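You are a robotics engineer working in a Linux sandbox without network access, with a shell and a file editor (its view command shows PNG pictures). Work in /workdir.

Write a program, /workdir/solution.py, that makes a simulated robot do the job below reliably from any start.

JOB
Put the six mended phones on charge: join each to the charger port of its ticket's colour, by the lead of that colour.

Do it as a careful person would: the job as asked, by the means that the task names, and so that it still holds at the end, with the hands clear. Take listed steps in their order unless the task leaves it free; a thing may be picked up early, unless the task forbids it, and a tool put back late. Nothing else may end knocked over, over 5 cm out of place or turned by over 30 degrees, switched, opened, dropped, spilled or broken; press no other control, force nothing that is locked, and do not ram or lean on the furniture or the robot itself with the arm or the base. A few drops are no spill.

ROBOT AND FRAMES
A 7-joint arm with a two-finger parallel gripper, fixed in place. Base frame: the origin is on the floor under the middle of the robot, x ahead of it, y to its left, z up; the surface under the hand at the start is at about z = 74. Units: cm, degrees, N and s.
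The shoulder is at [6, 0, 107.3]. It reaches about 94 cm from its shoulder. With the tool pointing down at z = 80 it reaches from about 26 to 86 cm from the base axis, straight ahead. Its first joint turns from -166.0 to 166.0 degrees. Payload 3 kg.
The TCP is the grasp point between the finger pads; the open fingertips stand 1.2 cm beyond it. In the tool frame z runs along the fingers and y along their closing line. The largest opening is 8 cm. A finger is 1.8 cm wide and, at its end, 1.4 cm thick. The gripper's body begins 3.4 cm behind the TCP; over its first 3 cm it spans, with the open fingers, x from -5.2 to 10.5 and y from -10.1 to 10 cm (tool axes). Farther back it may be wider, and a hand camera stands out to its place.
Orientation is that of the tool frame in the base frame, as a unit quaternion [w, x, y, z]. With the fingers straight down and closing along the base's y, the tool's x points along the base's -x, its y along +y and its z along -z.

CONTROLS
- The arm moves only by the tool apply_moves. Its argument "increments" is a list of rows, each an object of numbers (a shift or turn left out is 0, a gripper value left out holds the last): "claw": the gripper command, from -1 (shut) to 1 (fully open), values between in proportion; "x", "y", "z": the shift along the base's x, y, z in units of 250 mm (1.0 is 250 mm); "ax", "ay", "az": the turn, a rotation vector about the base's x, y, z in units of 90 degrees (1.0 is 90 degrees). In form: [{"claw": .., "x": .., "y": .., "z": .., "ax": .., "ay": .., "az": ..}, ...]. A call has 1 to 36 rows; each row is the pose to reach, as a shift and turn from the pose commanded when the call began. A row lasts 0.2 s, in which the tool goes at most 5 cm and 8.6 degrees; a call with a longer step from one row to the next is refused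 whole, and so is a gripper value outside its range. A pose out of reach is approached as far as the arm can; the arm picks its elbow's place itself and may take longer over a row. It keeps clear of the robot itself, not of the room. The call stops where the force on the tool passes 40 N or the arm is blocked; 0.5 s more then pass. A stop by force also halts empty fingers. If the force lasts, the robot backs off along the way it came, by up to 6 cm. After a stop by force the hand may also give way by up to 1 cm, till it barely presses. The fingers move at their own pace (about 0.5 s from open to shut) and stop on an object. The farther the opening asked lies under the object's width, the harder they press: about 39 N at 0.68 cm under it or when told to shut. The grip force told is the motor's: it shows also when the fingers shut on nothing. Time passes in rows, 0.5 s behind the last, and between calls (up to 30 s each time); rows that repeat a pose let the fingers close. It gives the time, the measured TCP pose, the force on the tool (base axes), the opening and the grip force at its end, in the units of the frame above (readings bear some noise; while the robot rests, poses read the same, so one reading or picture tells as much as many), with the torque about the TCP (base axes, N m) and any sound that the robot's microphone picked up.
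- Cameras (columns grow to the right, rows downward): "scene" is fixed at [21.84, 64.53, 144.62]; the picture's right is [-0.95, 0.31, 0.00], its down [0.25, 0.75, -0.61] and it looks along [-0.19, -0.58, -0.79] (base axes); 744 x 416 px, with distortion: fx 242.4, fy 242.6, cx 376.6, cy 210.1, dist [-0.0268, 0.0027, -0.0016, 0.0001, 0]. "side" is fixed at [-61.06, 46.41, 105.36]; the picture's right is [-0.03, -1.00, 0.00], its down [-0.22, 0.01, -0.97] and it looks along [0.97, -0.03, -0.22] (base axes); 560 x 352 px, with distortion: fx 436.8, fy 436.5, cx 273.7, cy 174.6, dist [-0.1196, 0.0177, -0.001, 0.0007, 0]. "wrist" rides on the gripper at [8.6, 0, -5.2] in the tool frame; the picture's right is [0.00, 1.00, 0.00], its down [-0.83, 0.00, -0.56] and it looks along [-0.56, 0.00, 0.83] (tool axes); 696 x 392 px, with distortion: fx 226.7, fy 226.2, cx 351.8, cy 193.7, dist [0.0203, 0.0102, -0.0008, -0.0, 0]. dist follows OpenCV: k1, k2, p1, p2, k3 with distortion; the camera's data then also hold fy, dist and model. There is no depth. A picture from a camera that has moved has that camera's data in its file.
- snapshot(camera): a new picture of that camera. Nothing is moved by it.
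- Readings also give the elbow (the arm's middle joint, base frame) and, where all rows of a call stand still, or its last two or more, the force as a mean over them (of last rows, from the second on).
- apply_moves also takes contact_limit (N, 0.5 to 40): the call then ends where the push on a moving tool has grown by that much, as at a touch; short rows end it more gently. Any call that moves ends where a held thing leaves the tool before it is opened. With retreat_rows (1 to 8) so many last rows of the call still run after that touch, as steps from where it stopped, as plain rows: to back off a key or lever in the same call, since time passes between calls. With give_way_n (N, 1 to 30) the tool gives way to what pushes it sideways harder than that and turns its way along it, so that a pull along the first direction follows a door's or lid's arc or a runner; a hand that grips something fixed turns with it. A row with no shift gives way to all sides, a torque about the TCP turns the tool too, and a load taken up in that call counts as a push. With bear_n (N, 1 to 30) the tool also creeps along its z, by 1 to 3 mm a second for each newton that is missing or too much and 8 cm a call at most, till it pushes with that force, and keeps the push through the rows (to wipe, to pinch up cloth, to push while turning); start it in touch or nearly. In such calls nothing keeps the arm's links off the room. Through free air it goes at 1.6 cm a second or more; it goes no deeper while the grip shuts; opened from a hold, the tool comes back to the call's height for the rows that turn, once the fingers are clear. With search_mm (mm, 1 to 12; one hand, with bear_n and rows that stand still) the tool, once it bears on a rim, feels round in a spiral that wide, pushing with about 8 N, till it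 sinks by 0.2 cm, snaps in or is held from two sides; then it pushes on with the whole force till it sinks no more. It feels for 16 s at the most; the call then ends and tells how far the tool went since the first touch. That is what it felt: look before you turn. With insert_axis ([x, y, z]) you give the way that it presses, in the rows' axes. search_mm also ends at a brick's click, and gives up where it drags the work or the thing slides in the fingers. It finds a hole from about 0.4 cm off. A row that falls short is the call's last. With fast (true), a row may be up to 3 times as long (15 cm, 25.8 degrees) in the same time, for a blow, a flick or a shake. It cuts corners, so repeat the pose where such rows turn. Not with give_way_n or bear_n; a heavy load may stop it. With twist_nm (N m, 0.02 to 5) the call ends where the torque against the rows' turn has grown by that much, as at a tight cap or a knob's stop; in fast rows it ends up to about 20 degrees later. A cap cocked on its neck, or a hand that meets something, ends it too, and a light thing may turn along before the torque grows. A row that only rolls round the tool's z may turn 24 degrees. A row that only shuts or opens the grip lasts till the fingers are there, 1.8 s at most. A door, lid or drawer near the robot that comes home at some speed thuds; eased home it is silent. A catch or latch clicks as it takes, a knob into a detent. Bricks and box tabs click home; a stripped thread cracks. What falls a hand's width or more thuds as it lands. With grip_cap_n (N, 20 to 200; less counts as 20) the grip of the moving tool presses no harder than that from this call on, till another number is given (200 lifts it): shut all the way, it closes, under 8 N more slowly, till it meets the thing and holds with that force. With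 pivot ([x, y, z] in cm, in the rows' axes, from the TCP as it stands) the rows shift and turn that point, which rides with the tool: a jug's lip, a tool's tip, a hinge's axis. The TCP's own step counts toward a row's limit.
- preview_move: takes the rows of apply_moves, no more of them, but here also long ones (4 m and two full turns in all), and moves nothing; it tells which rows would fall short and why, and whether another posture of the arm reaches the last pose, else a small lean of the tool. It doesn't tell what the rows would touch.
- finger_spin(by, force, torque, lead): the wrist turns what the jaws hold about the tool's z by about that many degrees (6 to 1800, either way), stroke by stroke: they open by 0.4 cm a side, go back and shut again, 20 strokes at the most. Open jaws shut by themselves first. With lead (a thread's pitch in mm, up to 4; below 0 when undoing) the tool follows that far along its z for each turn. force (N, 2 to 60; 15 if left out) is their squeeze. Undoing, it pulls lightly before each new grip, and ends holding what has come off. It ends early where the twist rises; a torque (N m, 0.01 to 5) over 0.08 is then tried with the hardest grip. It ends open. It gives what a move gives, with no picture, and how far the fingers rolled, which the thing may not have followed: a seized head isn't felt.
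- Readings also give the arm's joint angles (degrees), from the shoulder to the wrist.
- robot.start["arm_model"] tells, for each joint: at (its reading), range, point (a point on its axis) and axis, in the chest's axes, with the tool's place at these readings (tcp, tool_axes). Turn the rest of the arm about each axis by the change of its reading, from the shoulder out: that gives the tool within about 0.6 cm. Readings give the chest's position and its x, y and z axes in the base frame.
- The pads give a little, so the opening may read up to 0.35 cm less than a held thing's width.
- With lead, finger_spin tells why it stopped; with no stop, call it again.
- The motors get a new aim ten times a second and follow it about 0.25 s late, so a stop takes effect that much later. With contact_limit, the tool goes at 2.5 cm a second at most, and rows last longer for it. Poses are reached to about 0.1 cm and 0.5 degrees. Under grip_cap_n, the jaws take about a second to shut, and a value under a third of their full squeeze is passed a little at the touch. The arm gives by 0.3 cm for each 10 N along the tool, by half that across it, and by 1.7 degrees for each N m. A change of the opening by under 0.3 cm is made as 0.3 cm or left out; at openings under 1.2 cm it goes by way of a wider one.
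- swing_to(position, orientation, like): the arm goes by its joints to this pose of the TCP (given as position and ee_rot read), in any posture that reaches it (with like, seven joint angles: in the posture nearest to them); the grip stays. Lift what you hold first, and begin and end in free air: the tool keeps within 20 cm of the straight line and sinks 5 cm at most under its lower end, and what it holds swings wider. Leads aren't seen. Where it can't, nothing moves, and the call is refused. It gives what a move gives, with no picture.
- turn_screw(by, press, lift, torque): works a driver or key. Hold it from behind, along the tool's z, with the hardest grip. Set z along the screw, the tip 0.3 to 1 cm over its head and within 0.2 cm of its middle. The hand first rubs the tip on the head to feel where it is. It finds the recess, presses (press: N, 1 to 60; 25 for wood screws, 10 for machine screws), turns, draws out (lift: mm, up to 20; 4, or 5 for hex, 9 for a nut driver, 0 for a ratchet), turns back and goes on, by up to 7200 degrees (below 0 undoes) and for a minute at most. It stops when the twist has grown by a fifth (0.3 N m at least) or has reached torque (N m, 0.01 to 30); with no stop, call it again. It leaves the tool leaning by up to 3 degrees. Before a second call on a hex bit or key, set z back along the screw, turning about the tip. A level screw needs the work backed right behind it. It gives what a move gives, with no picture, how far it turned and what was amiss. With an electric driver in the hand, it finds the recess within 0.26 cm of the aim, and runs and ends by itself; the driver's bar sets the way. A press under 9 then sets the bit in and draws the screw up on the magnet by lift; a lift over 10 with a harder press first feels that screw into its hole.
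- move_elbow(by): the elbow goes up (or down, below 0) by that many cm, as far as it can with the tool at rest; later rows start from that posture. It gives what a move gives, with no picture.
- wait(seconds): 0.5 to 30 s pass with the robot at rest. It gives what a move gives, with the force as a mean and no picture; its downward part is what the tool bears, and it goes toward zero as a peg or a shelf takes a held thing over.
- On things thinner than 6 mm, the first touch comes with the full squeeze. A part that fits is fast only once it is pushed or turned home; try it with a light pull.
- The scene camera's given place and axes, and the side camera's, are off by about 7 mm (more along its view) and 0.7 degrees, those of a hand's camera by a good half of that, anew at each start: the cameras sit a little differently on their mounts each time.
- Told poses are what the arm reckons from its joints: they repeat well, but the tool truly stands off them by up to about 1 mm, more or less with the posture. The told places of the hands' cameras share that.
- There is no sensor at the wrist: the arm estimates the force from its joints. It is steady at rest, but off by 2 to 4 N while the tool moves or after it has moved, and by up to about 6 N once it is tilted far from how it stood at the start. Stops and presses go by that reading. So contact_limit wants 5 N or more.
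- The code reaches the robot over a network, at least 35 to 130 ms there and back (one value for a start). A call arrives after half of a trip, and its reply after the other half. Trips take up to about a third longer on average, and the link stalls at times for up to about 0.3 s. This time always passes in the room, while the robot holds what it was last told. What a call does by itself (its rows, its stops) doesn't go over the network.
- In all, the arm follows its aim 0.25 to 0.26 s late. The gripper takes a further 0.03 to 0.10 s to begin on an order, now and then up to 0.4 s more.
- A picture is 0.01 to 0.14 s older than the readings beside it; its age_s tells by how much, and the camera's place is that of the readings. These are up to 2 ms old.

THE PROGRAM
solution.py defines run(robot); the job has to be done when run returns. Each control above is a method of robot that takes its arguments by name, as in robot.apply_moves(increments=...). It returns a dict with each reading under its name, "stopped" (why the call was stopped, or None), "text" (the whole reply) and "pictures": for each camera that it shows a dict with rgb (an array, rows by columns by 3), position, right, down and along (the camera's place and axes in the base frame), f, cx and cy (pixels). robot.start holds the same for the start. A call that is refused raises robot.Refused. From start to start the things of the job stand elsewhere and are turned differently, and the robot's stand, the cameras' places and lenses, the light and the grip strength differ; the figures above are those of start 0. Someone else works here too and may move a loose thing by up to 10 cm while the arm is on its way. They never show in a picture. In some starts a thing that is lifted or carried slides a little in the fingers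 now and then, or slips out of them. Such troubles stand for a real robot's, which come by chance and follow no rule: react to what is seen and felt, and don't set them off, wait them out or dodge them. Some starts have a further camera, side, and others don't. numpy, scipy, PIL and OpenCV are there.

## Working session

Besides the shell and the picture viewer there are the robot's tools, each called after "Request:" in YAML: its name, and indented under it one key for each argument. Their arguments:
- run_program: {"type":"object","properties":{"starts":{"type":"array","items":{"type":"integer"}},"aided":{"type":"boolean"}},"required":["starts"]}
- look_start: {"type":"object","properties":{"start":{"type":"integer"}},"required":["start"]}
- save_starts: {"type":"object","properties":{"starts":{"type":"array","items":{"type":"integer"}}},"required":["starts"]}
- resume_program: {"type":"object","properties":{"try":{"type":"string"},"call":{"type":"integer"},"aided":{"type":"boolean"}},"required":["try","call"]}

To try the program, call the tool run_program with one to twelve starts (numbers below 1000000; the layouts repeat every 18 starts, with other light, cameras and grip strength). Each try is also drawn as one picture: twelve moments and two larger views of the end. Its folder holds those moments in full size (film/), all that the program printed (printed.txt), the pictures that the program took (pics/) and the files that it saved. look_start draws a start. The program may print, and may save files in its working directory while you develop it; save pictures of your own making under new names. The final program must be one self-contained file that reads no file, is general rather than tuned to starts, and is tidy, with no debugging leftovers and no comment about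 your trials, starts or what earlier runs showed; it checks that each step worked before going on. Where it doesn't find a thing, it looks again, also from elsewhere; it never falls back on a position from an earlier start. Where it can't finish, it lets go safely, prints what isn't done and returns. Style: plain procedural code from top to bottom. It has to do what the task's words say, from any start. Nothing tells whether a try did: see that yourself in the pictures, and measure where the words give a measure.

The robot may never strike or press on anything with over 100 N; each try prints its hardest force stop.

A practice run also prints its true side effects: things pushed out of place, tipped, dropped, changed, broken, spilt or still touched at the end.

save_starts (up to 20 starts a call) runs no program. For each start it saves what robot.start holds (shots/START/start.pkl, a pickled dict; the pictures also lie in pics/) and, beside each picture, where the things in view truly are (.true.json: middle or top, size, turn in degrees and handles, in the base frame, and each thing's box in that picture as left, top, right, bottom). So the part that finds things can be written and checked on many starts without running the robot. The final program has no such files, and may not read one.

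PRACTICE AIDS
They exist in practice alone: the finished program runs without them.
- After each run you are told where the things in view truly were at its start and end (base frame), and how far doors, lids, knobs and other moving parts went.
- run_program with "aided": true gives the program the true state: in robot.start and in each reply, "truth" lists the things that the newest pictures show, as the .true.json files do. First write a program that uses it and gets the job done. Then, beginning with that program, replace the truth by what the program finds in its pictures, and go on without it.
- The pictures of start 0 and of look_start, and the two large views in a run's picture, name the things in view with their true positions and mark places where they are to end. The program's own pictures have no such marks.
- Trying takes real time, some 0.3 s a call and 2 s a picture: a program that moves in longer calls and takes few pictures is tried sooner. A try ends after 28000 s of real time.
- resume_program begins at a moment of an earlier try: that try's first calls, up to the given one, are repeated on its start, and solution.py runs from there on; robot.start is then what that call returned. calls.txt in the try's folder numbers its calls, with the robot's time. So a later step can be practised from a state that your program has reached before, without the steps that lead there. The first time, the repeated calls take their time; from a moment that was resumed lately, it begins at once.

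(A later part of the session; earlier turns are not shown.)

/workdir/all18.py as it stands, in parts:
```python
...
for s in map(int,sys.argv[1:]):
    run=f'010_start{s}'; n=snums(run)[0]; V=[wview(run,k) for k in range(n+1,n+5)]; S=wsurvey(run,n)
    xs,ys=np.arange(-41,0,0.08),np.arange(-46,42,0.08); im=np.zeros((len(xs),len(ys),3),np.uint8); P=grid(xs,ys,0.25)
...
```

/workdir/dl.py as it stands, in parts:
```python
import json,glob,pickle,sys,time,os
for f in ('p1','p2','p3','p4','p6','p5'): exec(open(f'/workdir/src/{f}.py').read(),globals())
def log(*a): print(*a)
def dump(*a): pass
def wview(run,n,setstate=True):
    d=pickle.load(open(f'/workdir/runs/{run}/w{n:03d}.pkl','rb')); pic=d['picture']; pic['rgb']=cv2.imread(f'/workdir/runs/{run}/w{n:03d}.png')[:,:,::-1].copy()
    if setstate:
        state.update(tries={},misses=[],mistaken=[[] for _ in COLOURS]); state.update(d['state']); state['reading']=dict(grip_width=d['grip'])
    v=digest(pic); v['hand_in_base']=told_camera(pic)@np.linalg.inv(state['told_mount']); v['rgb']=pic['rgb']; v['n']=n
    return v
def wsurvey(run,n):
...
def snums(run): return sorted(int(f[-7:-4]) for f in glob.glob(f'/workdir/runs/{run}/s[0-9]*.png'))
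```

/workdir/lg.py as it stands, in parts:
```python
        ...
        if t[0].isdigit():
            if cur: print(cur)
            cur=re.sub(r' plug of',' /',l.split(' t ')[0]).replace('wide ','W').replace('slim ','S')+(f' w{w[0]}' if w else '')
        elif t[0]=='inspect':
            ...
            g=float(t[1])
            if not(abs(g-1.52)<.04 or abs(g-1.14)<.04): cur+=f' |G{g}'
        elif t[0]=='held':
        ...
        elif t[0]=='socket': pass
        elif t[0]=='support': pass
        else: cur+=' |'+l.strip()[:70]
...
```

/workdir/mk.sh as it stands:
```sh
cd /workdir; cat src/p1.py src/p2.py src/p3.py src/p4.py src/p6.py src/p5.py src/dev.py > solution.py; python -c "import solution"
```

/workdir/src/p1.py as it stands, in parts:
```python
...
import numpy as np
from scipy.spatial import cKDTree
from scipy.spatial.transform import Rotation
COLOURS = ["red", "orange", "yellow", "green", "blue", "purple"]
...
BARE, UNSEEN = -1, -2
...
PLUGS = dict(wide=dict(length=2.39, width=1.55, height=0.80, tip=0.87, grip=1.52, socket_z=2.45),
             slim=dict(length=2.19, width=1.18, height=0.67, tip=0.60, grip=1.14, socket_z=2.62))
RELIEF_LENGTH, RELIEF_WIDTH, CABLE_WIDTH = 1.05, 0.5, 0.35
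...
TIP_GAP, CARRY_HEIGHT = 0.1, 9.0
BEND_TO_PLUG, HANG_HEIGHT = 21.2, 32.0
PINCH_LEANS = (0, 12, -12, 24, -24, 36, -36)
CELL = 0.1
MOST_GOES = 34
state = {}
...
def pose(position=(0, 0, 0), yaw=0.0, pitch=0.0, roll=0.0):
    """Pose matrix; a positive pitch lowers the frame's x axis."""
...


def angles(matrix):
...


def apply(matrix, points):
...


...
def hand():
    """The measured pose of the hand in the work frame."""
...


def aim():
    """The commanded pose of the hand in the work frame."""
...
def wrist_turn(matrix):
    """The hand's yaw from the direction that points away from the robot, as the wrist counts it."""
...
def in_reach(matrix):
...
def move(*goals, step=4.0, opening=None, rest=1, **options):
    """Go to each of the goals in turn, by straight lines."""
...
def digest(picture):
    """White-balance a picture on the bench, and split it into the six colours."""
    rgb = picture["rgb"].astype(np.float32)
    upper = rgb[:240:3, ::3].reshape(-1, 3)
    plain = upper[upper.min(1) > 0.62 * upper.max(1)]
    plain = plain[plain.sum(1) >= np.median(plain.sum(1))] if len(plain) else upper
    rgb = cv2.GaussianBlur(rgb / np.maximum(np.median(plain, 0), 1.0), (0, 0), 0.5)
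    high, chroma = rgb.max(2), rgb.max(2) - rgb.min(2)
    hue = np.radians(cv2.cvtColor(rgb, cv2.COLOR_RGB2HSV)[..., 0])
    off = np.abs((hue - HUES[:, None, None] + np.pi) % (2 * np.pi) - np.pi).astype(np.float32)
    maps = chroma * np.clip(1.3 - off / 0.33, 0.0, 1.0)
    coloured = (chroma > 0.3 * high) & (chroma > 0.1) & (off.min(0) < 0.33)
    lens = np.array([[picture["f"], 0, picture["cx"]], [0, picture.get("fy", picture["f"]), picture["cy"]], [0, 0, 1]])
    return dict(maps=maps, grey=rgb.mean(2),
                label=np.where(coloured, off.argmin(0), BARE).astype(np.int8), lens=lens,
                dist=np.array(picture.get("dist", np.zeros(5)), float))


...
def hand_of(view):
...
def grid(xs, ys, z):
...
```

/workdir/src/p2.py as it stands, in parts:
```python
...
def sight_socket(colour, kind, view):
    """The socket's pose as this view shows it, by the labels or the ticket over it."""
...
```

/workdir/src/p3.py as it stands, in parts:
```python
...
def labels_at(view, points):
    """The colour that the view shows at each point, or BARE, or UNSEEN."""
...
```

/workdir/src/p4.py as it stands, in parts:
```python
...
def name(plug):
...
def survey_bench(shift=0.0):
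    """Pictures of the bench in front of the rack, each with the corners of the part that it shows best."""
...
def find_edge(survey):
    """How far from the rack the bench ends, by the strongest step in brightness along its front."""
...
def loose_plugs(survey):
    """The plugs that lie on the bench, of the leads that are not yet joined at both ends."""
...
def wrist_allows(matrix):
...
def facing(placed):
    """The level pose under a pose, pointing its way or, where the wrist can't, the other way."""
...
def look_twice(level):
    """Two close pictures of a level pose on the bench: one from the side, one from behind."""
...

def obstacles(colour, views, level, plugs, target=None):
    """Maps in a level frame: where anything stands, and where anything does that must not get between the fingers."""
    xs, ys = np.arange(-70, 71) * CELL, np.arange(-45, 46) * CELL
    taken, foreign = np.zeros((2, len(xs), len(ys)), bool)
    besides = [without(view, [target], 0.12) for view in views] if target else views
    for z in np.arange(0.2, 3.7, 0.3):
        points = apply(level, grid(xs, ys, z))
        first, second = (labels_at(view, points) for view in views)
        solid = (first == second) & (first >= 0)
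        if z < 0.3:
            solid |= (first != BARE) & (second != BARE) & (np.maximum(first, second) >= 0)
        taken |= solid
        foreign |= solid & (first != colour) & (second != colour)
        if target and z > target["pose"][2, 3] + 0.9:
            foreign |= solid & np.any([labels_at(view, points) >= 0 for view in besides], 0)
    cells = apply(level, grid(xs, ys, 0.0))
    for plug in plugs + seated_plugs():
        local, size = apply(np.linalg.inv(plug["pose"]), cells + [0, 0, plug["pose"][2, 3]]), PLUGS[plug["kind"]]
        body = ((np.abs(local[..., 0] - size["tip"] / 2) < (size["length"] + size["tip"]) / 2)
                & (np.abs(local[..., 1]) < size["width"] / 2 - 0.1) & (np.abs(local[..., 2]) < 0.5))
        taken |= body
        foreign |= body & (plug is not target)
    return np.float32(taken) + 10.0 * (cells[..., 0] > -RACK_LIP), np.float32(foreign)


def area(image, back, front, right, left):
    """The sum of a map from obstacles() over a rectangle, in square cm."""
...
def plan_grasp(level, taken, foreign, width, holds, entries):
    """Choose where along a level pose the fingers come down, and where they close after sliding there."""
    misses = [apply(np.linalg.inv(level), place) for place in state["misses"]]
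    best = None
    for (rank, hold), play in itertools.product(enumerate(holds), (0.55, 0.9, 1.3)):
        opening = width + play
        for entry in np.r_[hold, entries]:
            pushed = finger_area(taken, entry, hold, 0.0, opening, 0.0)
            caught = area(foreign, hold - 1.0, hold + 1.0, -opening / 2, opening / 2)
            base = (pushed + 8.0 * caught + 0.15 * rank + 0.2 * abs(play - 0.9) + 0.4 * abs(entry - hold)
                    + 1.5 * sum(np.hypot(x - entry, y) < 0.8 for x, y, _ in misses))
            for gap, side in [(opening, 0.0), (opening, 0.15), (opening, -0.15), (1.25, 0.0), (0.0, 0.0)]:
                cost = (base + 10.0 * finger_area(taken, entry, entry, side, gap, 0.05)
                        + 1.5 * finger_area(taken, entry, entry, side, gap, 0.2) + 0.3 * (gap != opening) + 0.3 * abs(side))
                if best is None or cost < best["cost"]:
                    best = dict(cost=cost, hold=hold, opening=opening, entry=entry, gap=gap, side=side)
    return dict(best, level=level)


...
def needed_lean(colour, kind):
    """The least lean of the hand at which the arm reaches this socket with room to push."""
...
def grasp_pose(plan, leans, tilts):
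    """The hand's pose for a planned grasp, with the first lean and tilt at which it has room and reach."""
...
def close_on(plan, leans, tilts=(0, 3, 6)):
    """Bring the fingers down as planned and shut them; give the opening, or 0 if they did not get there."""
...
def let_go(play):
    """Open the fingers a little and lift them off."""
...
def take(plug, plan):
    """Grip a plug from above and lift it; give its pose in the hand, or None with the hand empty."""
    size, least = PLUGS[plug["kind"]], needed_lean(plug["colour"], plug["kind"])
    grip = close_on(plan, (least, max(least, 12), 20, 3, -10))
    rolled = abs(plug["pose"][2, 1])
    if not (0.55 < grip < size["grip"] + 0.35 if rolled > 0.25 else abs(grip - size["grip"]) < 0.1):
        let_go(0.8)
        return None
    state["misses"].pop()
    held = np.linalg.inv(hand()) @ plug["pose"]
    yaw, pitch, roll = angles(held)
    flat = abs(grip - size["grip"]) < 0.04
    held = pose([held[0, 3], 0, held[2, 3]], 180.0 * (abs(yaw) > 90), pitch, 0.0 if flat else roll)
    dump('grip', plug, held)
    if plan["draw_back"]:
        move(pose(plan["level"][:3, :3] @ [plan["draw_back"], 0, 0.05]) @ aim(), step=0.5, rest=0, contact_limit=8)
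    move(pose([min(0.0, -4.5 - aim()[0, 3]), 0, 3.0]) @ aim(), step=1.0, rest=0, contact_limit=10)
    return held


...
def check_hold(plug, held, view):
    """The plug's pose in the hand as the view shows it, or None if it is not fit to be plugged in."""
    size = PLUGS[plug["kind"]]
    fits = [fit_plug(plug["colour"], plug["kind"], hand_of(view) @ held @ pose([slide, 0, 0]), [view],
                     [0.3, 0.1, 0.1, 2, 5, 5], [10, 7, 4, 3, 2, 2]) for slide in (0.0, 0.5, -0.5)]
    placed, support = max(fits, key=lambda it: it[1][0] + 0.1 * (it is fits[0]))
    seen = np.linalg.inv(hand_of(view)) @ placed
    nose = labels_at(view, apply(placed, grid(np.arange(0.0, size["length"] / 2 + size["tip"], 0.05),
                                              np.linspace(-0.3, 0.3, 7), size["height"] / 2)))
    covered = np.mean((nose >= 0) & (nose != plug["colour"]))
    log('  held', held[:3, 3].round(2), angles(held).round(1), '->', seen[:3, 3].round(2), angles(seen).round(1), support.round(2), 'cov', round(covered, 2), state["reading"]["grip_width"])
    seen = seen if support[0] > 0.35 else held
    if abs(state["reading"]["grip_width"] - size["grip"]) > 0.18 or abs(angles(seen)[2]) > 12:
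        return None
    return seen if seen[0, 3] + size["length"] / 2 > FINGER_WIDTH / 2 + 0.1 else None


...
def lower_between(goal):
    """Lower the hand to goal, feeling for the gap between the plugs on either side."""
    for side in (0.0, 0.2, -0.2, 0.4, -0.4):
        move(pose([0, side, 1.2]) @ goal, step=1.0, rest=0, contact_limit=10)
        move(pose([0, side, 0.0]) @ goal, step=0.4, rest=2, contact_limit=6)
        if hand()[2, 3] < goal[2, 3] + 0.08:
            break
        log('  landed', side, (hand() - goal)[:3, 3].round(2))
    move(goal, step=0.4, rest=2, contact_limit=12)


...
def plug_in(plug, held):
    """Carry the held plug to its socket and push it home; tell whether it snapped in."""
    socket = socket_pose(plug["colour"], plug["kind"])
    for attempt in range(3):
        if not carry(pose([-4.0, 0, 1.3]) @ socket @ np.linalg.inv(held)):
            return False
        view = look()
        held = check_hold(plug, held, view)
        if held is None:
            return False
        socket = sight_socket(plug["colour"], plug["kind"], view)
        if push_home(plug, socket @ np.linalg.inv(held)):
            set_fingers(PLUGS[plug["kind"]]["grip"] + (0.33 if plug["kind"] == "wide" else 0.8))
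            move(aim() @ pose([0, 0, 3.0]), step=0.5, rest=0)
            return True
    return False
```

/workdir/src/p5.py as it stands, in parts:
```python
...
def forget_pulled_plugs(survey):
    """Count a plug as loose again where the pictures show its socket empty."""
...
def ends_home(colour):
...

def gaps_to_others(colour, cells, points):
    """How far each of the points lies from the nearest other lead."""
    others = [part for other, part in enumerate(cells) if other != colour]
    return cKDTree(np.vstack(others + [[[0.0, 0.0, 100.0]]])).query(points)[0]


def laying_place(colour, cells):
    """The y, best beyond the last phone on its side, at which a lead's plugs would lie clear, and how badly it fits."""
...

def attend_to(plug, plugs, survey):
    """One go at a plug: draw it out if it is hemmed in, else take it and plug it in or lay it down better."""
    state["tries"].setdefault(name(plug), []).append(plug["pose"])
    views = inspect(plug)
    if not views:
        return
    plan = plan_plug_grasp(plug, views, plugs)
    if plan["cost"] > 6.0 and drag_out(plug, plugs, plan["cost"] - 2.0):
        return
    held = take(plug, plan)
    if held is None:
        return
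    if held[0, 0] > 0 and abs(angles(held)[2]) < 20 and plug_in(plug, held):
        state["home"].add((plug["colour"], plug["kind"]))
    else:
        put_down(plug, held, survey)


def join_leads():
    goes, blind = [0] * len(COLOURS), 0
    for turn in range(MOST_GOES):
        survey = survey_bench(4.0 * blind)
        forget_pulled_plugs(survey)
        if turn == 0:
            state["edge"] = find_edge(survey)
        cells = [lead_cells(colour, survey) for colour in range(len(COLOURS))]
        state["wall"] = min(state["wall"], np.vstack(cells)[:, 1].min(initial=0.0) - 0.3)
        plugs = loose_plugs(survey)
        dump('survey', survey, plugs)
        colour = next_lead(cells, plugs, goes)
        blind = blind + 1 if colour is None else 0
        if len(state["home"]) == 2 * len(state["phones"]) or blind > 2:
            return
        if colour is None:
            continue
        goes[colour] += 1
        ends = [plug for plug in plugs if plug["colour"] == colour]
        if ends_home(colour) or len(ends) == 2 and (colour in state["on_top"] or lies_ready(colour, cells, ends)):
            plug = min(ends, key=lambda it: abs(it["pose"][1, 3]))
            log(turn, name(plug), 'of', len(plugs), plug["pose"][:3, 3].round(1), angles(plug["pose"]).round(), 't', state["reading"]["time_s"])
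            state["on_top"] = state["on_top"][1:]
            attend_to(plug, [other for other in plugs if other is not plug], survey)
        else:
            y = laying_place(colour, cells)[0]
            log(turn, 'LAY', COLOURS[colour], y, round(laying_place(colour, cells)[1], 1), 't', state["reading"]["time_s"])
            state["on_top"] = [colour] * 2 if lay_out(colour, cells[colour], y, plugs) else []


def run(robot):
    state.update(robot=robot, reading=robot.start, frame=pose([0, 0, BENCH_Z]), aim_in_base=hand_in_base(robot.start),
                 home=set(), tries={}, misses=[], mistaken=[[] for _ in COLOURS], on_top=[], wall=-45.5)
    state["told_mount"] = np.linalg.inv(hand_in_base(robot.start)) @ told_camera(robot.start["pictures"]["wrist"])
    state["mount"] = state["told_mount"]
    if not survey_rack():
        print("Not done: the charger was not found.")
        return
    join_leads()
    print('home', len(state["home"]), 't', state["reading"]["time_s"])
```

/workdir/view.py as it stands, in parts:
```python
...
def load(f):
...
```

View /workdir/v/a.png

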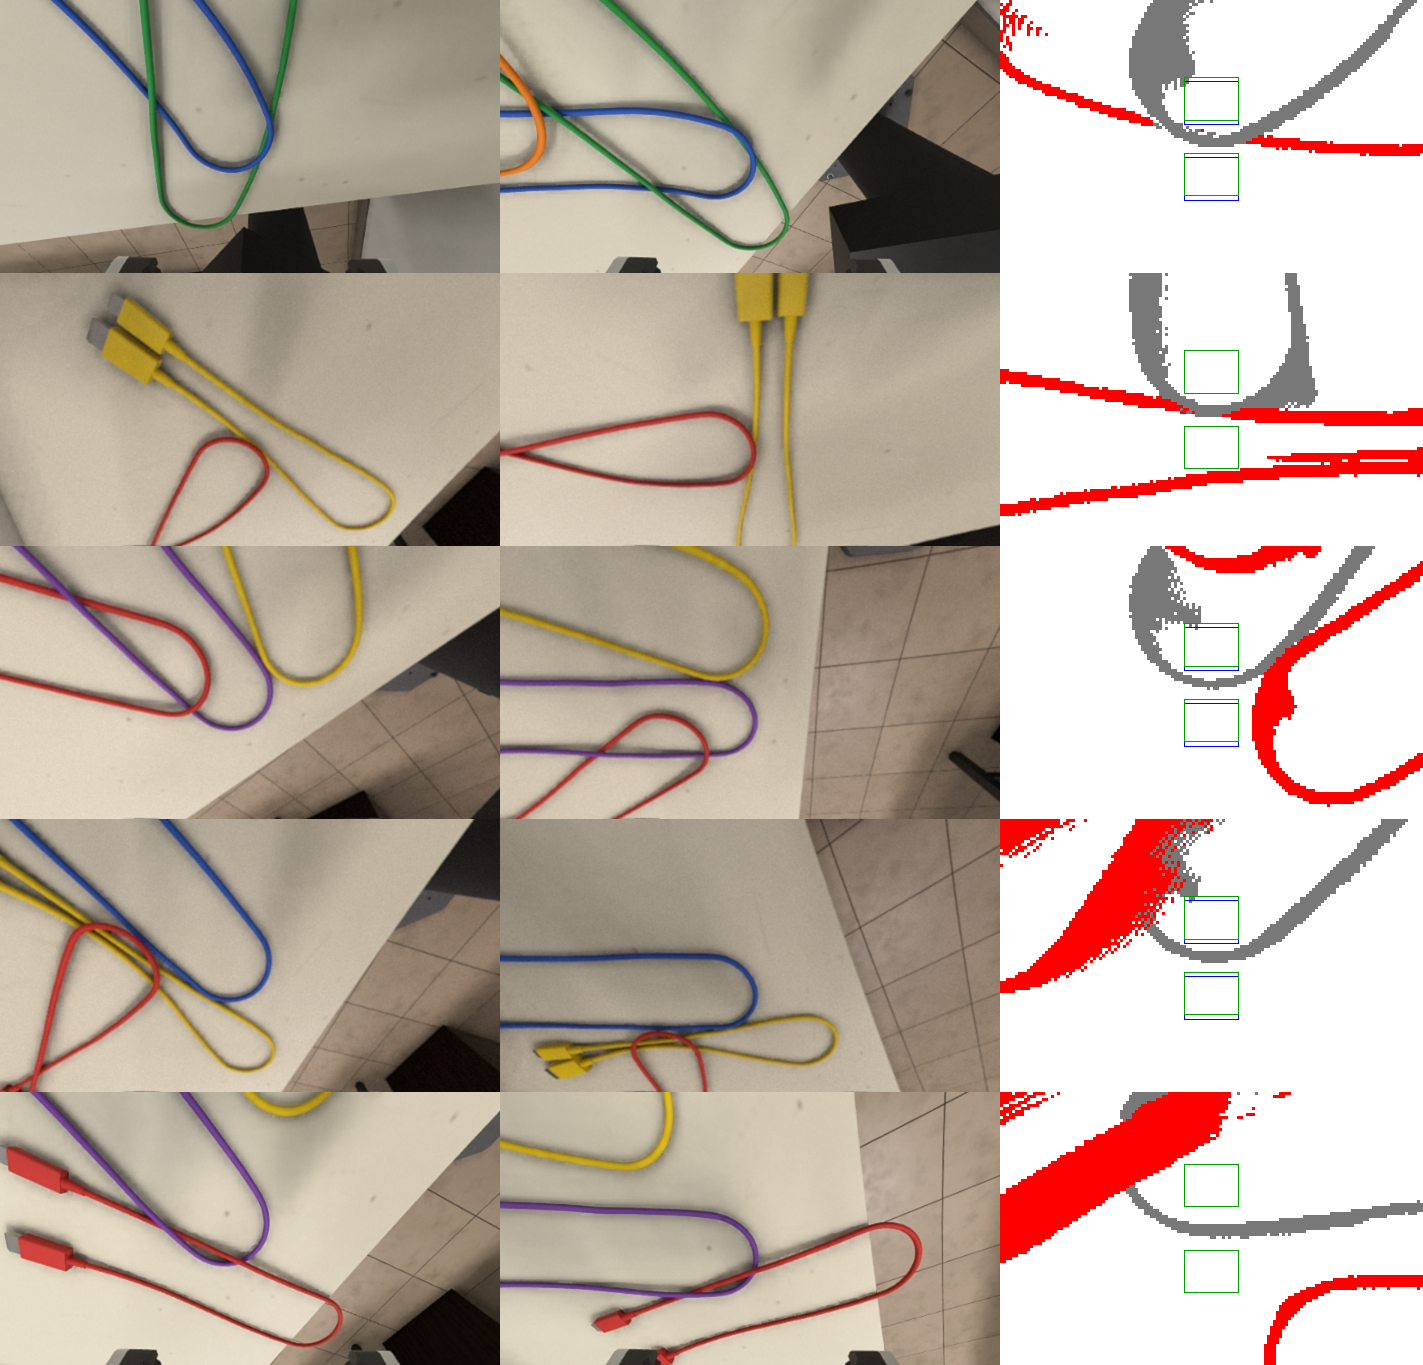

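```bash
cd /workdir && cat > src/p6.py <<'E'
# ---------------------------------------------------------------- laying a lead out

def map_leads(parts):
    """For each colour, the points of the bench that its lead covers and the unbroken piece that each lies on."""
    low, high = np.min([part[1] for part in parts], 0), np.max([part[2] for part in parts], 0)
    points = grid(np.arange(max(low[0], state["edge"] + 0.2), high[0], CELL), np.arange(low[1], high[1], CELL), 0.2)
    label = np.full(points.shape[:2], UNSEEN)
    for view, low, high in parts:
        span = (points[0, :, 1] >= low[1]) & (points[0, :, 1] < high[1])
        seen = labels_at(dict(view, label=view["faint"]), points[:, span])
        label[:, span] = np.where(label[:, span] == UNSEEN, seen, label[:, span])
    leads = []
    for colour in range(len(COLOURS)):
        _, pieces, stats, _ = cv2.connectedComponentsWithStats(np.uint8(label == colour))
        own = (pieces > 0) & (stats[pieces, 4] * CELL ** 2 > 0.4)
        leads.append(dict(colour=colour, cells=points[own], pieces=pieces[own]))
    return leads


def gaps(points, cells):
    """How far each of the points lies from the nearest of the cells."""
    return cKDTree(np.vstack([cells, [0.0, 0.0, 100.0]])).query(points)[0]


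def measure_lead(lead, plugs):
    """Add to a lead its loose plugs and, for each cell, how far along the cable that lies from the middle."""
    lead["ends"] = [plug for plug in plugs if plug["colour"] == lead["colour"]]
    nodes = np.unique(np.round(lead["cells"] / 0.3), axis=0) * 0.3
    ends = [plug["pose"][:3, 3] for plug in lead["ends"]] or [nodes[nodes[:, 0].argmax()]]
    steps, tree = np.linalg.norm(nodes[:, None] - nodes, axis=2), cKDTree(nodes)
    run = dijkstra(np.where(steps < 1.0, steps, 1.3 * steps * (steps < 4.0)), indices=tree.query(ends)[1], min_only=True)
    lead["off"] = np.abs(run - HALF_LEAD).clip(0, HALF_LEAD)[tree.query(lead["cells"])[1]]
    lead["front"] = np.mean(ends, 0)
    lead["middle"] = lead["cells"][lead["off"].argmin()]
    lead["overhangs"] = lead["middle"][0] < state["edge"] + 1.0 and lead["off"].min() > 2.0


def cable_spots(cells):
    """Level poses along the cable that covers these cells."""
    spots, left = [], cells
    while len(left):
        near = cells[np.linalg.norm(cells - left[0], axis=1) < 0.8]
        _, extent, axes = np.linalg.svd(near - near.mean(0), full_matrices=False)
        if len(near) > 12 and extent[0] > 2.5 * extent[1]:
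            spots.append(pose([*near.mean(0)[:2], 0], np.degrees(np.arctan2(axes[0, 1], axes[0, 0]))))
        left = left[np.linalg.norm(left - left[0], axis=1) > 0.45]
    return spots


def plan_pinch(colour, level, views, plugs):
    """A grasp on a cable; it costs more where the cable is off the bench or may hide another strand under it."""
    taken, foreign = obstacles(colour, views, level, plugs, top=1.2)
    plan = plan_grasp(level, taken, foreign, CABLE_WIDTH + 0.2, [0.0], [])
    hidden = min(area(foreign, -2.6, 0.0, -0.7, 0.7), area(foreign, 0.0, 2.6, -0.7, 0.7))
    between = [apply(level, grid(np.linspace(-0.6, 0.6, 7), np.array([side]), z)) for z in (0.2, 0.5) for side in (-0.1, 0.1)]
    shown = max(min(np.mean(labels_at(view, points) == colour) for view in views) for points in between)
    return dict(plan, cost=plan["cost"] + 60.0 * hidden + 8.0 * (1.0 - shown))


def choose_pinch(lead, views, y, plugs):
    """The best pinch near a lead's middle, with the pose in which to lay that spot down at y."""
    colour, tree, plans = lead["colour"], cKDTree(lead["cells"]), []
    for spot in cable_spots(map_leads([(views[1], lead["middle"] - 8, lead["middle"] + 8)])[colour]["cells"]):
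        distance, nearest = tree.query(spot[:3, 3])
        off = lead["off"][nearest]
        for level in (spot, spot @ pose(yaw=180)):
            turn = -90.0 * np.sign(np.cross(level[:3, 3] - lead["cells"].mean(0), level[:3, 0])[2])
            laid = pose([state["edge"] + 3.0 - 0.6 * max(off - 2.0, 0.0), y, 0], turn)
            if distance < 1.0 and off < lead["off"].min() + 7.0 and wrist_allows(level):
                plan = plan_pinch(colour, level, views, plugs)
                plan["cost"] += 0.5 * (off - lead["off"].min()) + 0.002 * abs(wrist_turn(level) - wrist_turn(aim()))
                plans.append(dict(plan, cost=plan["cost"] + 1.0 * (not wrist_allows(laid)), off=off, laid=facing(laid)))
    return next((plan for plan in sorted(plans, key=lambda it: it["cost"])[:24]
                 if plan["cost"] < 8.0 and grasp_pose(plan, PINCH_LEANS, [0]) is not None), None)


def hang_and_lay(laid, length):
    """Lift the pinched lead till it hangs free, then lower it on an arc, plugs first, to end with the hand at laid."""
    start = aim()
    y, yaw = max(start[1, 3], state["wall"] + 12.0), angles(start)[0]
    lift = [pose([max(start[0, 3], -25.0), y, length], yaw), pose([-19.0, y, length + 6.0], yaw)]
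    if not move(*map(reachable, lift), step=1.0, rest=0, contact_limit=8):
        if state["reading"]["grip_width"] > 0.1:
            move(pose([0, 0, 0.5]) @ start, step=1.0, contact_limit=12)
        return False
    arc = [pose([(length - 1.0) * (1 - np.sin(angle)), 0, 0.2 + length * np.cos(angle)]) @ laid
           for angle in np.radians(np.arange(10, 91, 10))]
    over = [pose([-19.0, laid[1, 3], length + 6.0], angles(laid)[0]), pose([0, 0, 3.0]) @ arc[0]]
    return move(*map(reachable, over), step=1.6, rest=3) and move(*map(reachable, arc), step=1.3)


def lay_out(lead, y, plugs):
    """Lift a lead by its middle, out of the others, and lay it straight at y; tell whether it now lies there.

    A lead whose middle hangs far over the bench's edge is only drawn onto the bench.
    """
    middle, ahead = lead["middle"], (lead["front"] - lead["middle"]) * [1, 1, 0]
    across = np.degrees(np.arctan2(ahead[1], ahead[0])) + (-90 if middle[1] < -30 else 90)
    views = look_twice(facing(pose([*middle[:2], 0], across)))
    plan = choose_pinch(lead, views, y, plugs)
    if plan is None:
        log('  no pinch', middle.round(1))
        return False
    log('  pinch', middle[:2].round(1), round(lead["off"].min(), 1), 'spot', plan["level"][:2, 3].round(1), angles(plan["level"])[0].round(), 'off', round(plan["off"], 1), 'c', round(plan["cost"], 1), 'DRAG' if lead["overhangs"] and plan["off"] > 5.0 else angles(plan["laid"])[0].round())
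    dump('obst', *obstacles(lead["colour"], views, plan["level"], plugs, top=1.2), plan)
    done = False
    if 0.1 < close_on(plan, PINCH_LEANS, [0]) < 0.45:
        state["misses"].pop()
        if lead["overhangs"] and plan["off"] > 5.0:
            ahead *= np.clip(-6.0 - lead["front"][0], 3.0, plan["off"] + 2.0) / np.linalg.norm(ahead)
            move(pose(ahead + [0, 0, 0.3]) @ aim(), step=0.8, contact_limit=8)
        else:
            done = hang_and_lay(plan["laid"], HALF_LEAD + 1.4 + 0.9 * plan["off"])
    let_go(1.0)
    return done


E
python - <<'E'
p=open('src/p5.py').read()
a=p.index('def gaps_to_others'); b=p.index('def attend_to')
p=p[:a]+'''def laying_place(colour, others):
    """The y, best beyond the last phone on its side, at which a lead's plugs would lie clear, and how badly it fits."""
    ys = np.sign(state["phones"][colour][1]) * np.arange(10.0, 36.1, 0.5)
    ys = ys[ys > state["wall"] + 11.0]
    room = np.min([gaps(grid(np.arange(-13.0, -5.0), ys + side, 0.2), others).min(0) for side in (-4.5, 4.5)], 0)
    cost = 2.0 * np.maximum(4.0 - room, 0.0) + 0.3 * np.abs(np.abs(ys) - 32.0)
    return ys[cost.argmin()], cost.min()


def lies_ready(lead, others):
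    """Whether a lead lies by itself, out on the side of its phone."""
    outward = max(plug["pose"][1, 3] * np.sign(state["phones"][lead["colour"]][1]) for plug in lead["ends"])
    return 26.0 < outward < 38.0 and gaps(lead["cells"], others).min() > 1.0


def harm(first, second):
    """What speaks against joining one loose lead before another."""
    touching = gaps(first["cells"], second["cells"]) < 0.5
    breaks = sum(gaps(second["cells"], first["cells"][first["pieces"] == piece]) < 1.2 for piece in set(first["pieces"]))
    covered = touching & (gaps(first["cells"], second["cells"][breaks > 1]) < 0.6)
    off = first["off"] - first["off"].min()
    cost = 8.0 * (1.0 - off[covered].min(initial=12.0) / 12.0) ** 2 + 0.5 * (4.0 - off[touching].min(initial=4.0))
    cost += 5.0 * (second["overhangs"] and touching.any()) + laying_place(first["colour"], second["cells"])[1]
    own, other = (state["phones"][lead["colour"]][1] for lead in (first, second))
    return cost + 6.0 * (own * other > 0 and abs(own) > max(abs(other), 28.0)) + 0.01 * abs(own)


def next_lead(leads):
    """Finish a begun lead, else begin the order of leads that does the least harm; one that keeps failing waits."""
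    loose = [lead for lead in leads if not ends_home(lead["colour"])]
    harms = {(i, j): harm(loose[i], loose[j]) for i, j in itertools.permutations(range(len(loose)), 2)}
    totals = [(sum(harms[pair] for pair in itertools.combinations(order, 2)), order[0])
              for order in itertools.permutations(range(len(loose))) if order]
    costs = {lead["colour"]: min(total for total, first in totals if first == i) - min(totals)[0]
             + 3.0 * state["lays"][lead["colour"]] - 30.0 * (lead["colour"] in state["on_top"]) for i, lead in enumerate(loose)}
    for lead in leads:
        if ends_home(lead["colour"]) and lead["ends"]:
            costs[lead["colour"]] = 20.0 * (len(state["tries"].get(name(lead["ends"][0]), [])) - 5)
    log('  costs', {COLOURS[c][0]: round(float(v), 1) for c, v in costs.items()})
    return min((lead for lead in leads if lead["colour"] in costs), key=lambda it: costs[it["colour"]], default=None)


'''+p[b:]
a=p.index('def join_leads'); b=p.index('def run(')
p=p[:a]+'''def join_leads():
    """Survey the bench and do the next step, till every phone is joined or the goes are used up."""
    blind = 0
    for turn in range(MOST_GOES):
        survey = survey_bench(4.0 * blind)
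        forget_pulled_plugs(survey)
        dump('survey', survey, [])
        if len(state["home"]) == 2 * len(state["phones"]) or blind > 2:
            return
        if turn == 0:
            state["edge"] = find_edge(survey)
        plugs, leads = loose_plugs(survey), map_leads(survey)
        dump('survey', survey, plugs)
        seen = [lead for lead in leads if len(lead["cells"]) and lead["colour"] in state["phones"] and ends_home(lead["colour"]) < 2]
        for lead in seen:
            measure_lead(lead, plugs)
            state["wall"] = min(state["wall"], lead["cells"][:, 1].min() - 0.3)
        lead = next_lead(seen)
        blind = blind + 1 if lead is None else 0
        if lead is None:
            continue
        colour, others = lead["colour"], np.vstack([other["cells"] for other in leads if other is not lead])
        laid = colour in state["on_top"] or state["lays"][colour] % 5 > 2
        if lead["ends"] and (ends_home(colour) or laid or len(lead["ends"]) == 2 and lies_ready(lead, others)):
            plug = min(lead["ends"], key=lambda it: abs(it["pose"][1, 3]) + 10 * len(state["tries"].get(name(it), [])))
            log(turn, name(plug), 'of', len(plugs), plug["pose"][:3, 3].round(1), angles(plug["pose"]).round(), 't', state["reading"]["time_s"])
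            state["lays"][colour] += colour not in state["on_top"]
            state["on_top"] = state["on_top"][1:]
            attend_to(plug, [other for other in plugs if other is not plug], survey)
        else:
            y = laying_place(colour, others)[0]
            log(turn, 'LAY', COLOURS[colour], y, round(laying_place(colour, others)[1], 1), 't', state["reading"]["time_s"])
            state["lays"][colour] += 1
            state["on_top"] = [colour] * 2 if lay_out(lead, y, plugs) else []


'''+p[b:]
p=p.replace("on_top=[], wall=-45.5)","on_top=[], lays=[0] * len(COLOURS),\n                 wall=-45.5)")
open('src/p5.py','w').write(p)

p=open('src/p1.py').read()
p=p.replace("from scipy.spatial import cKDTree","from scipy.sparse.csgraph import dijkstra\nfrom scipy.spatial import cKDTree").replace("BEND_TO_PLUG, HANG_HEIGHT = 21.2, 32.0","HALF_LEAD = 23.0")
p=p.replace('''    return dict(maps=maps, grey=rgb.mean(2),
                label=np.where(coloured, off.argmin(0), BARE).astype(np.int8), lens=lens,
                dist=np.array(picture.get("dist", np.zeros(5)), float))''','''    label, faint = (np.where(mask, off.argmin(0), BARE).astype(np.int8) for mask in (coloured, coloured | (maps.max(0) > 0.15)))
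    return dict(maps=maps, grey=rgb.mean(2), label=label, faint=faint, lens=lens,
                dist=np.array(picture.get("dist", np.zeros(5)), float))''')
open('src/p1.py','w').write(p)

p=open('src/p4.py').read()
p=p.replace("def obstacles(colour, views, level, plugs, target=None):","def obstacles(colour, views, level, plugs, target=None, top=3.7):").replace("np.arange(0.2, 3.7, 0.3)","np.arange(0.2, top, 0.3)")
p=p.replace("pushed + 8.0 * caught","pushed + 16.0 * caught")
p=p.replace('''    size, least = PLUGS[plug["kind"]], needed_lean(plug["colour"], plug["kind"])
''','''    size = PLUGS[plug["kind"]]
    least = needed_lean(plug["colour"], plug["kind"]) + np.clip(-angles(plug["pose"])[1], 0, 12)
''')
p=p.replace("if hand()[2, 3] < goal[2, 3] + 0.08:","if hand()[2, 3] < goal[2, 3] + 0.15:")
p=p.replace('''        socket = sight_socket(plug["colour"], plug["kind"], view)
''','''        socket = sight_socket(plug["colour"], plug["kind"], view)
        if not in_reach(pose([0.4, 0, 0]) @ socket @ np.linalg.inv(held)):
            log('  out of reach')
            return False
''')
open('src/p4.py','w').write(p)
p=open('lg.py').read()
p=p.replace("        elif t[0]=='support': pass","        elif t[0] in('support','costs'): pass").replace("if not(abs(g-1.52)<.04 or abs(g-1.14)<.04)","if not(abs(g-1.52)<.04 or abs(g-1.14)<.04 or 0.14<g<0.25)").replace("    print(cur)\n","    print(cur[:420])\n").replace("print(cur)\n","print(cur[:420])\n")
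open('lg.py','w').write(p)
E
cat > t2.py <<'E'
exec(open('dl.py').read())
COL=[(0,0,255),(0,128,255),(0,220,220),(0,160,0),(255,0,0),(200,0,160)]
ims=[]
log=lambda *a:None
for s in range(18):
    run=f'010_start{s}'; ns=sorted(int(f[-7:-4]) for f in glob.glob(f'runs/{run}/w*.pkl'))
    V=[wview(run,k) for k in ns[7:]]
    state.update(edge=-33.2,wall=-45.5,on_top=[],lays=[0]*6)
    sv=[(v,(-36,hand_of(v)[1,3]-w),(-1,hand_of(v)[1,3]+w)) for w,vs in((9,V[3:]),(21,V[3:]),(30,V[:3])) for v in vs]
    t=time.time(); leads=map_leads(sv)
    fn=f'v/pl{s}.pkl'
    if not os.path.exists(fn): pickle.dump(loose_plugs([(v,(-34,hand_of(v)[1,3]-(25 if abs(hand_of(v)[1,3])>9 else 10)),(-1,hand_of(v)[1,3]+(25 if abs(hand_of(v)[1,3])>9 else 10))) for v in V[:3]]),open(fn,'wb'))
    plugs=pickle.load(open(fn,'rb')); t=time.time()
    for l in leads: measure_lead(l,plugs)
    im=np.full((380,960,3),255,np.uint8)
    for l in leads:
        q=((l['cells'][:,:2]-[-38,-48])*10).round().astype(int).clip(0,[379,959]); im[q[:,0],q[:,1]]=COL[l['colour']]
    H={(a,b):harm(leads[a],leads[b]) for a,b in itertools.permutations(range(6),2)}
    tot,order=min((sum(H[p] for p in itertools.combinations(o,2)),o) for o in itertools.permutations(range(6)))
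    for l in leads:
        q=((l['middle'][1::-1]-[-48,-38])*10).round().astype(int); cv2.circle(im,tuple(q.tolist()),6,(0,0,0),2)
        for m in leads:
            if m is l: continue
            br=sum(gaps(m["cells"], l["cells"][l["pieces"] == piece]) < 1.2 for piece in set(l["pieces"]))
            for c in m['cells'][br>1][::25]:
                q=((c[1::-1]-[-48,-38])*10).round().astype(int); cv2.circle(im,tuple(q.tolist()),7,COL[m['colour']],-1)
    txt=f"{s} "+''.join(COLOURS[c][0].upper() for c in order)+f' {tot-1.8:.1f} '+' '.join(f"{COLOURS[l['colour']][0]}{l['off'].min():.1f}{'!' if l['overhangs'] else ''}" for l in leads if l['off'].min()>0.5)
    cv2.putText(im,txt,(5,370),0,1.0,(0,0,0),2)
    ims.append(cv2.resize(im,None,fx=0.52,fy=0.52,interpolation=cv2.INTER_AREA))
print(time.time()-t)
cv2.imwrite('v/a.png',np.vstack([np.hstack(ims[i:i+3]) for i in range(0,18,3)]))
E
python t2.py
```

```text
1.107048749923706
```

View /workdir/v/a.png

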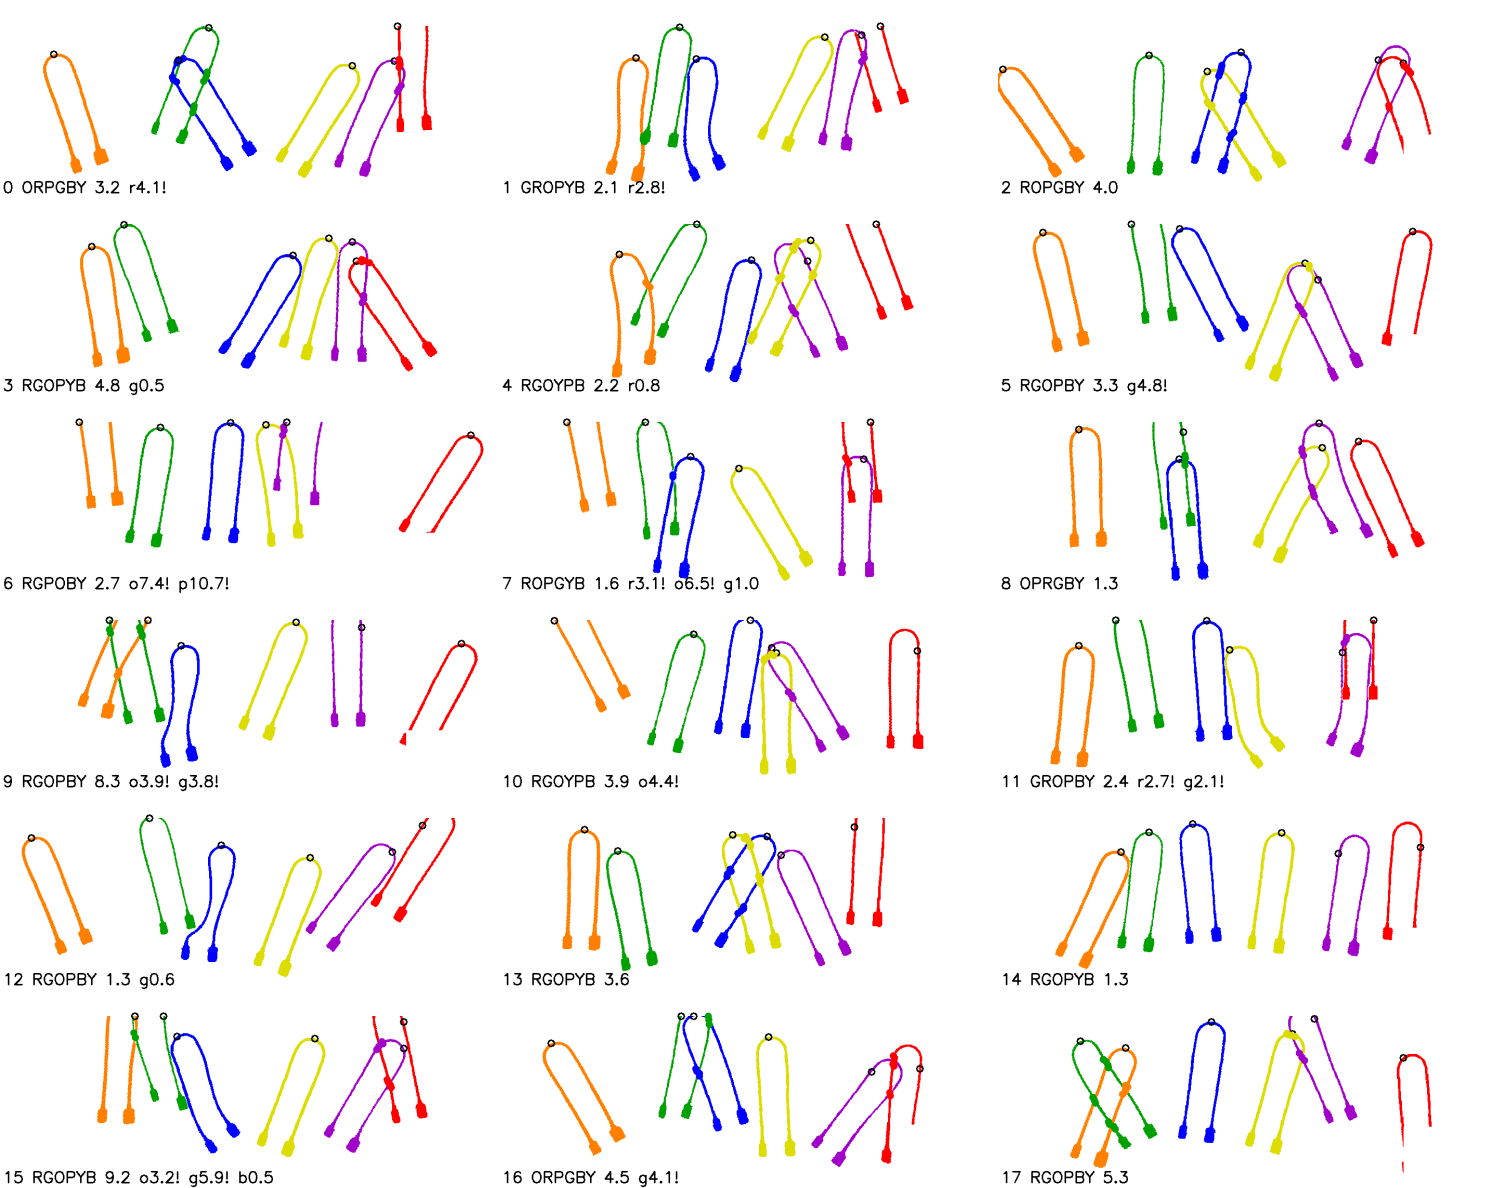

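```bash
cd /workdir && python - <<'E'
import pickle,numpy as np
for s in (10,14,12,4):
    print(s,[(p['colour'],p['kind'][0],p['pose'][:2,3].round().tolist()) for p in pickle.load(open(f'v/pl{s}.pkl','rb')) if p['colour'] in(0,5)])
E
cat > t1.py <<'E'
exec(open('dl.py').read())
log=lambda *a:None
for run,k in (('014_start0',0),('014_start3',0),('014_start3',5),('014_start3',13),('014_start0',9)):
    sv=wsurvey(run,snums(run)[k]); state.update(edge=-33.2,wall=-45.5,on_top=[],lays=[0]*6)
    plugs=loose_plugs(sv); leads=map_leads(sv)
    for l in leads:
        if ends_home(l['colour'])==2: continue
        measure_lead(l,plugs); print(COLOURS[l['colour']],len(l['ends']),l['middle'][:2].round(1),l['off'].min().round(1),len(set(l['pieces'])),end=' | ')
    print()
E
python t1.py
```

```text
10 []
14 []
12 []
4 []
red 2 [-33.   28.4] 4.1 3 | orange 2 [-27.5 -37.9] 0.4 1 | yellow 2 [-25.3  19.7] 0.2 1 | green 2 [-32.7  -7.9] 0.3 3 | blue 2 [-26.5 -13.7] 0.1 3 | purple 2 [-26.3  28. ] 0.4 2 | 
red 2 [-25.6  20.3] 0.1 2 | orange 2 [-28.8 -30.3] 0.1 1 | yellow 2 [-30.2  15.5] 0.4 1 | green 2 [-32.8 -24.3] 0.6 1 | blue 2 [-26.8   8.6] 0.2 1 | purple 2 [-29.7  19.8] 0.2 2 | 
red 2 [-18.3  10.2] 1.1 2 | yellow 2 [-30.3  15.2] 0.4 3 | green 2 [-32.6 -24.9] 0.1 3 | blue 2 [-26.9   8.6] 0.1 3 | 
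red 2 [-30.5  30.5] 0.1 1 | yellow 2 [-29.5  44. ] 0.6 4 | green 1 [-30.4 -20.7] 0.0 4 | 
red 2 [-33.   34.7] 4.3 3 | yellow 2 [-25.4  19.7] 0.1 1 | green 2 [-18.7 -22.9] 4.4 2 | purple 2 [-29.8  28.5] 0.6 2 | 
```

```bash
cd /workdir && sh mk.sh
```

```text
(no output)
```

Request:
run_program:
  starts: [0,9,15]

```text
start 0: the program ran to its end; ended at 1197 s after 849 calls; force stops 0; side effects: none; picture: runs/015_start0/film.png
truly, at the start (base frame, cm): yellow lead middle [13.6, 55.9, 74.2]; wide yellow plug middle [24.9, 61.3, 74.4], turned -77.0 degrees; slim yellow plug middle [26.0, 56.2, 74.3], turned -77.0 degrees; red lead middle [-4.4, 61.1, 74.3]; wide red plug middle [2.2, 71.4, 74.4], turned -41.0 degrees; slim red plug middle [6.0, 68.1, 74.3], turned -45.0 degrees; green lead middle [27.2, 32.8, 74.3]; wide green plug middle [37.1, 40.1, 74.5], turned -66.0 degrees; slim green plug middle [39.5, 35.2, 74.3], turned -65.0 degrees; purple lead middle [6.7, 62.3, 74.3]; wide purple plug middle [16.8, 69.3, 74.4], turned -65.0 degrees; slim purple plug middle [19.1, 64.6, 74.3], turned -65.0 degrees; orange lead middle [47.8, 19.9, 74.2]; wide orange plug middle [50.9, 31.9, 74.4], turned -27.0 degrees; slim orange plug middle [55.5, 29.6, 74.3], turned -27.0 degrees; blue lead middle [29.5, 38.5, 74.3]
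truly, at the end (base frame, cm): yellow lead middle [17.8, 62.7, 76.0]; wide yellow plug middle [34.4, 57.8, 76.4], turned -45.0 degrees; slim yellow plug middle [12.9, 79.3, 76.6], turned -38.0 degrees; red lead middle [17.0, 61.0, 75.1]; wide red plug middle [30.0, 62.2, 76.4], turned -46.0 degrees; slim red plug middle [18.9, 73.4, 76.6], turned -43.0 degrees; green lead middle [23.9, 54.1, 75.2]; wide green plug middle [36.7, 55.5, 76.3], turned -42.0 degrees; slim green plug middle [25.0, 67.2, 76.6], turned -40.0 degrees; purple lead middle [35.1, 40.1, 75.1]; wide purple plug middle [41.0, 51.1, 76.4], turned -43.0 degrees; slim purple plug middle [46.2, 46.1, 76.6], turned -45.0 degrees; orange lead middle [35.2, 43.4, 75.0]; wide orange plug middle [32.1, 60.1, 76.3], turned -49.0 degrees; slim orange plug middle [52.2, 40.1, 76.6], turned -49.0 degrees; blue lead middle [41.4, 36.6, 75.3]
home 12 t 1196.8

start 9: the program ran to its end; ended at 1524 s after 1058 calls; force stops 0; side effects: none; picture: runs/015_start9/film.png
truly, at the start (base frame, cm): yellow lead middle [12.0, 41.5, 74.2]; wide yellow plug middle [22.2, 48.6, 74.4], turned -67.0 degrees; slim yellow plug middle [24.2, 43.8, 74.3], turned -67.0 degrees; red lead middle [-7.9, 66.8, 74.2]; wide red plug middle [2.9, 73.0, 74.4], turned -72.0 degrees; slim red plug middle [4.5, 68.0, 74.3], turned -72.0 degrees; green lead middle [30.2, 19.2, 74.4]; wide green plug middle [34.6, 31.3, 74.4], turned -33.0 degrees; slim green plug middle [39.2, 27.3, 74.3], turned -31.0 degrees; purple lead middle [1.2, 48.8, 74.2]; wide purple plug middle [7.8, 59.3, 74.4], turned -44.0 degrees; slim purple plug middle [11.5, 55.6, 74.3], turned -44.0 degrees; orange lead middle [30.8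, 16.6, 74.3]; wide orange plug middle [40.9, 23.8, 74.5], turned -59.0 degrees; slim orange plug middle [42.9, 19.0, 74.3], turned -63.0 degrees; blue lead middle [28.9, 31.5, 74.2]
truly, at the end (base frame, cm): yellow lead middle [14.4, 59.6, 76.1]; wide yellow plug middle [30.8, 54.3, 76.4], turned -47.0 degrees; slim yellow plug middle [9.3, 76.0, 76.6], turned -43.0 degrees; red lead middle [13.5, 57.1, 75.0]; wide red plug middle [26.5, 58.7, 76.4], turned -47.0 degrees; slim red plug middle [15.4, 69.9, 76.6], turned -41.0 degrees; green lead middle [20.0, 50.7, 75.2]; wide green plug middle [33.0, 52.1, 76.3], turned -49.0 degrees; slim green plug middle [21.5, 63.7, 76.6], turned -40.0 degrees; purple lead middle [32.5, 35.8, 75.1]; wide purple plug middle [37.5, 47.6, 76.3], turned -41.0 degrees; slim purple plug middle [42.6, 42.6, 76.6], turned -44.0 degrees; orange lead middle [31.3, 39.9, 75.0]; wide orange plug middle [28.7, 56.4, 76.3], turned -44.0 degrees; slim orange plug middle [48.5, 36.7, 76.6], turned -54.0 degrees; blue lead middle [37.4, 33.9, 75.6]
home 12 t 1523.5

start 15: the program ran to its end; ended at 1521 s after 1065 calls; force stops 0; side effects: none; picture: runs/015_start15/film.png
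truly, at the start (base frame, cm): yellow lead middle [15.8, 50.2, 74.2]; wide yellow plug middle [25.8, 57.5, 74.4], turned -66.0 degrees; slim yellow plug middle [27.9, 52.7, 74.3], turned -66.0 degrees; red lead middle [-2.0, 58.8, 74.3]; wide red plug middle [2.5, 70.4, 74.4], turned -34.0 degrees; slim red plug middle [6.7, 67.6, 74.4], turned -35.0 degrees; green lead middle [29.0, 24.2, 74.2]; wide green plug middle [34.0, 36.8, 74.4], turned -29.0 degrees; slim green plug middle [36.6, 32.0, 74.4], turned -27.0 degrees; purple lead middle [5.4, 60.2, 74.3]; wide purple plug middle [16.6, 65.7, 74.4], turned -75.0 degrees; slim purple plug middle [17.8, 60.6, 74.3], turned -76.0 degrees; orange lead middle [35.6, 21.5, 74.2]; wide orange plug middle [42.9, 31.5, 74.4], turned -44.0 degrees; slim orange plug middle [46.4, 27.7, 74.3], turned -49.0 degrees; blue lead middle [29.2, 35.8, 74.2]
truly, at the end (base frame, cm): yellow lead middle [17.9, 62.7, 76.1]; wide yellow plug middle [34.4, 57.8, 76.4], turned -45.0 degrees; slim yellow plug middle [12.9, 79.4, 76.6], turned -37.0 degrees; red lead middle [17.2, 60.9, 75.0]; wide red plug middle [30.0, 62.2, 76.4], turned -46.0 degrees; slim red plug middle [18.9, 73.3, 76.6], turned -38.0 degrees; green lead middle [23.8, 54.2, 75.3]; wide green plug middle [36.7, 55.5, 76.4], turned -41.0 degrees; slim green plug middle [25.0, 67.3, 76.6], turned -40.0 degrees; purple lead middle [34.2, 42.4, 75.4]; wide purple plug middle [41.0, 51.2, 76.4], turned -43.0 degrees; slim purple plug middle [46.0, 46.3, 76.6], turned -51.0 degrees; orange lead middle [35.3, 43.2, 75.0]; wide orange plug middle [32.2, 60.0, 76.4], turned -47.0 degrees; slim orange plug middle [52.1, 40.2, 76.6], turned -51.0 degrees; blue lead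 middle [41.2, 36.9, 75.3]
home 12 t 1521.0
```

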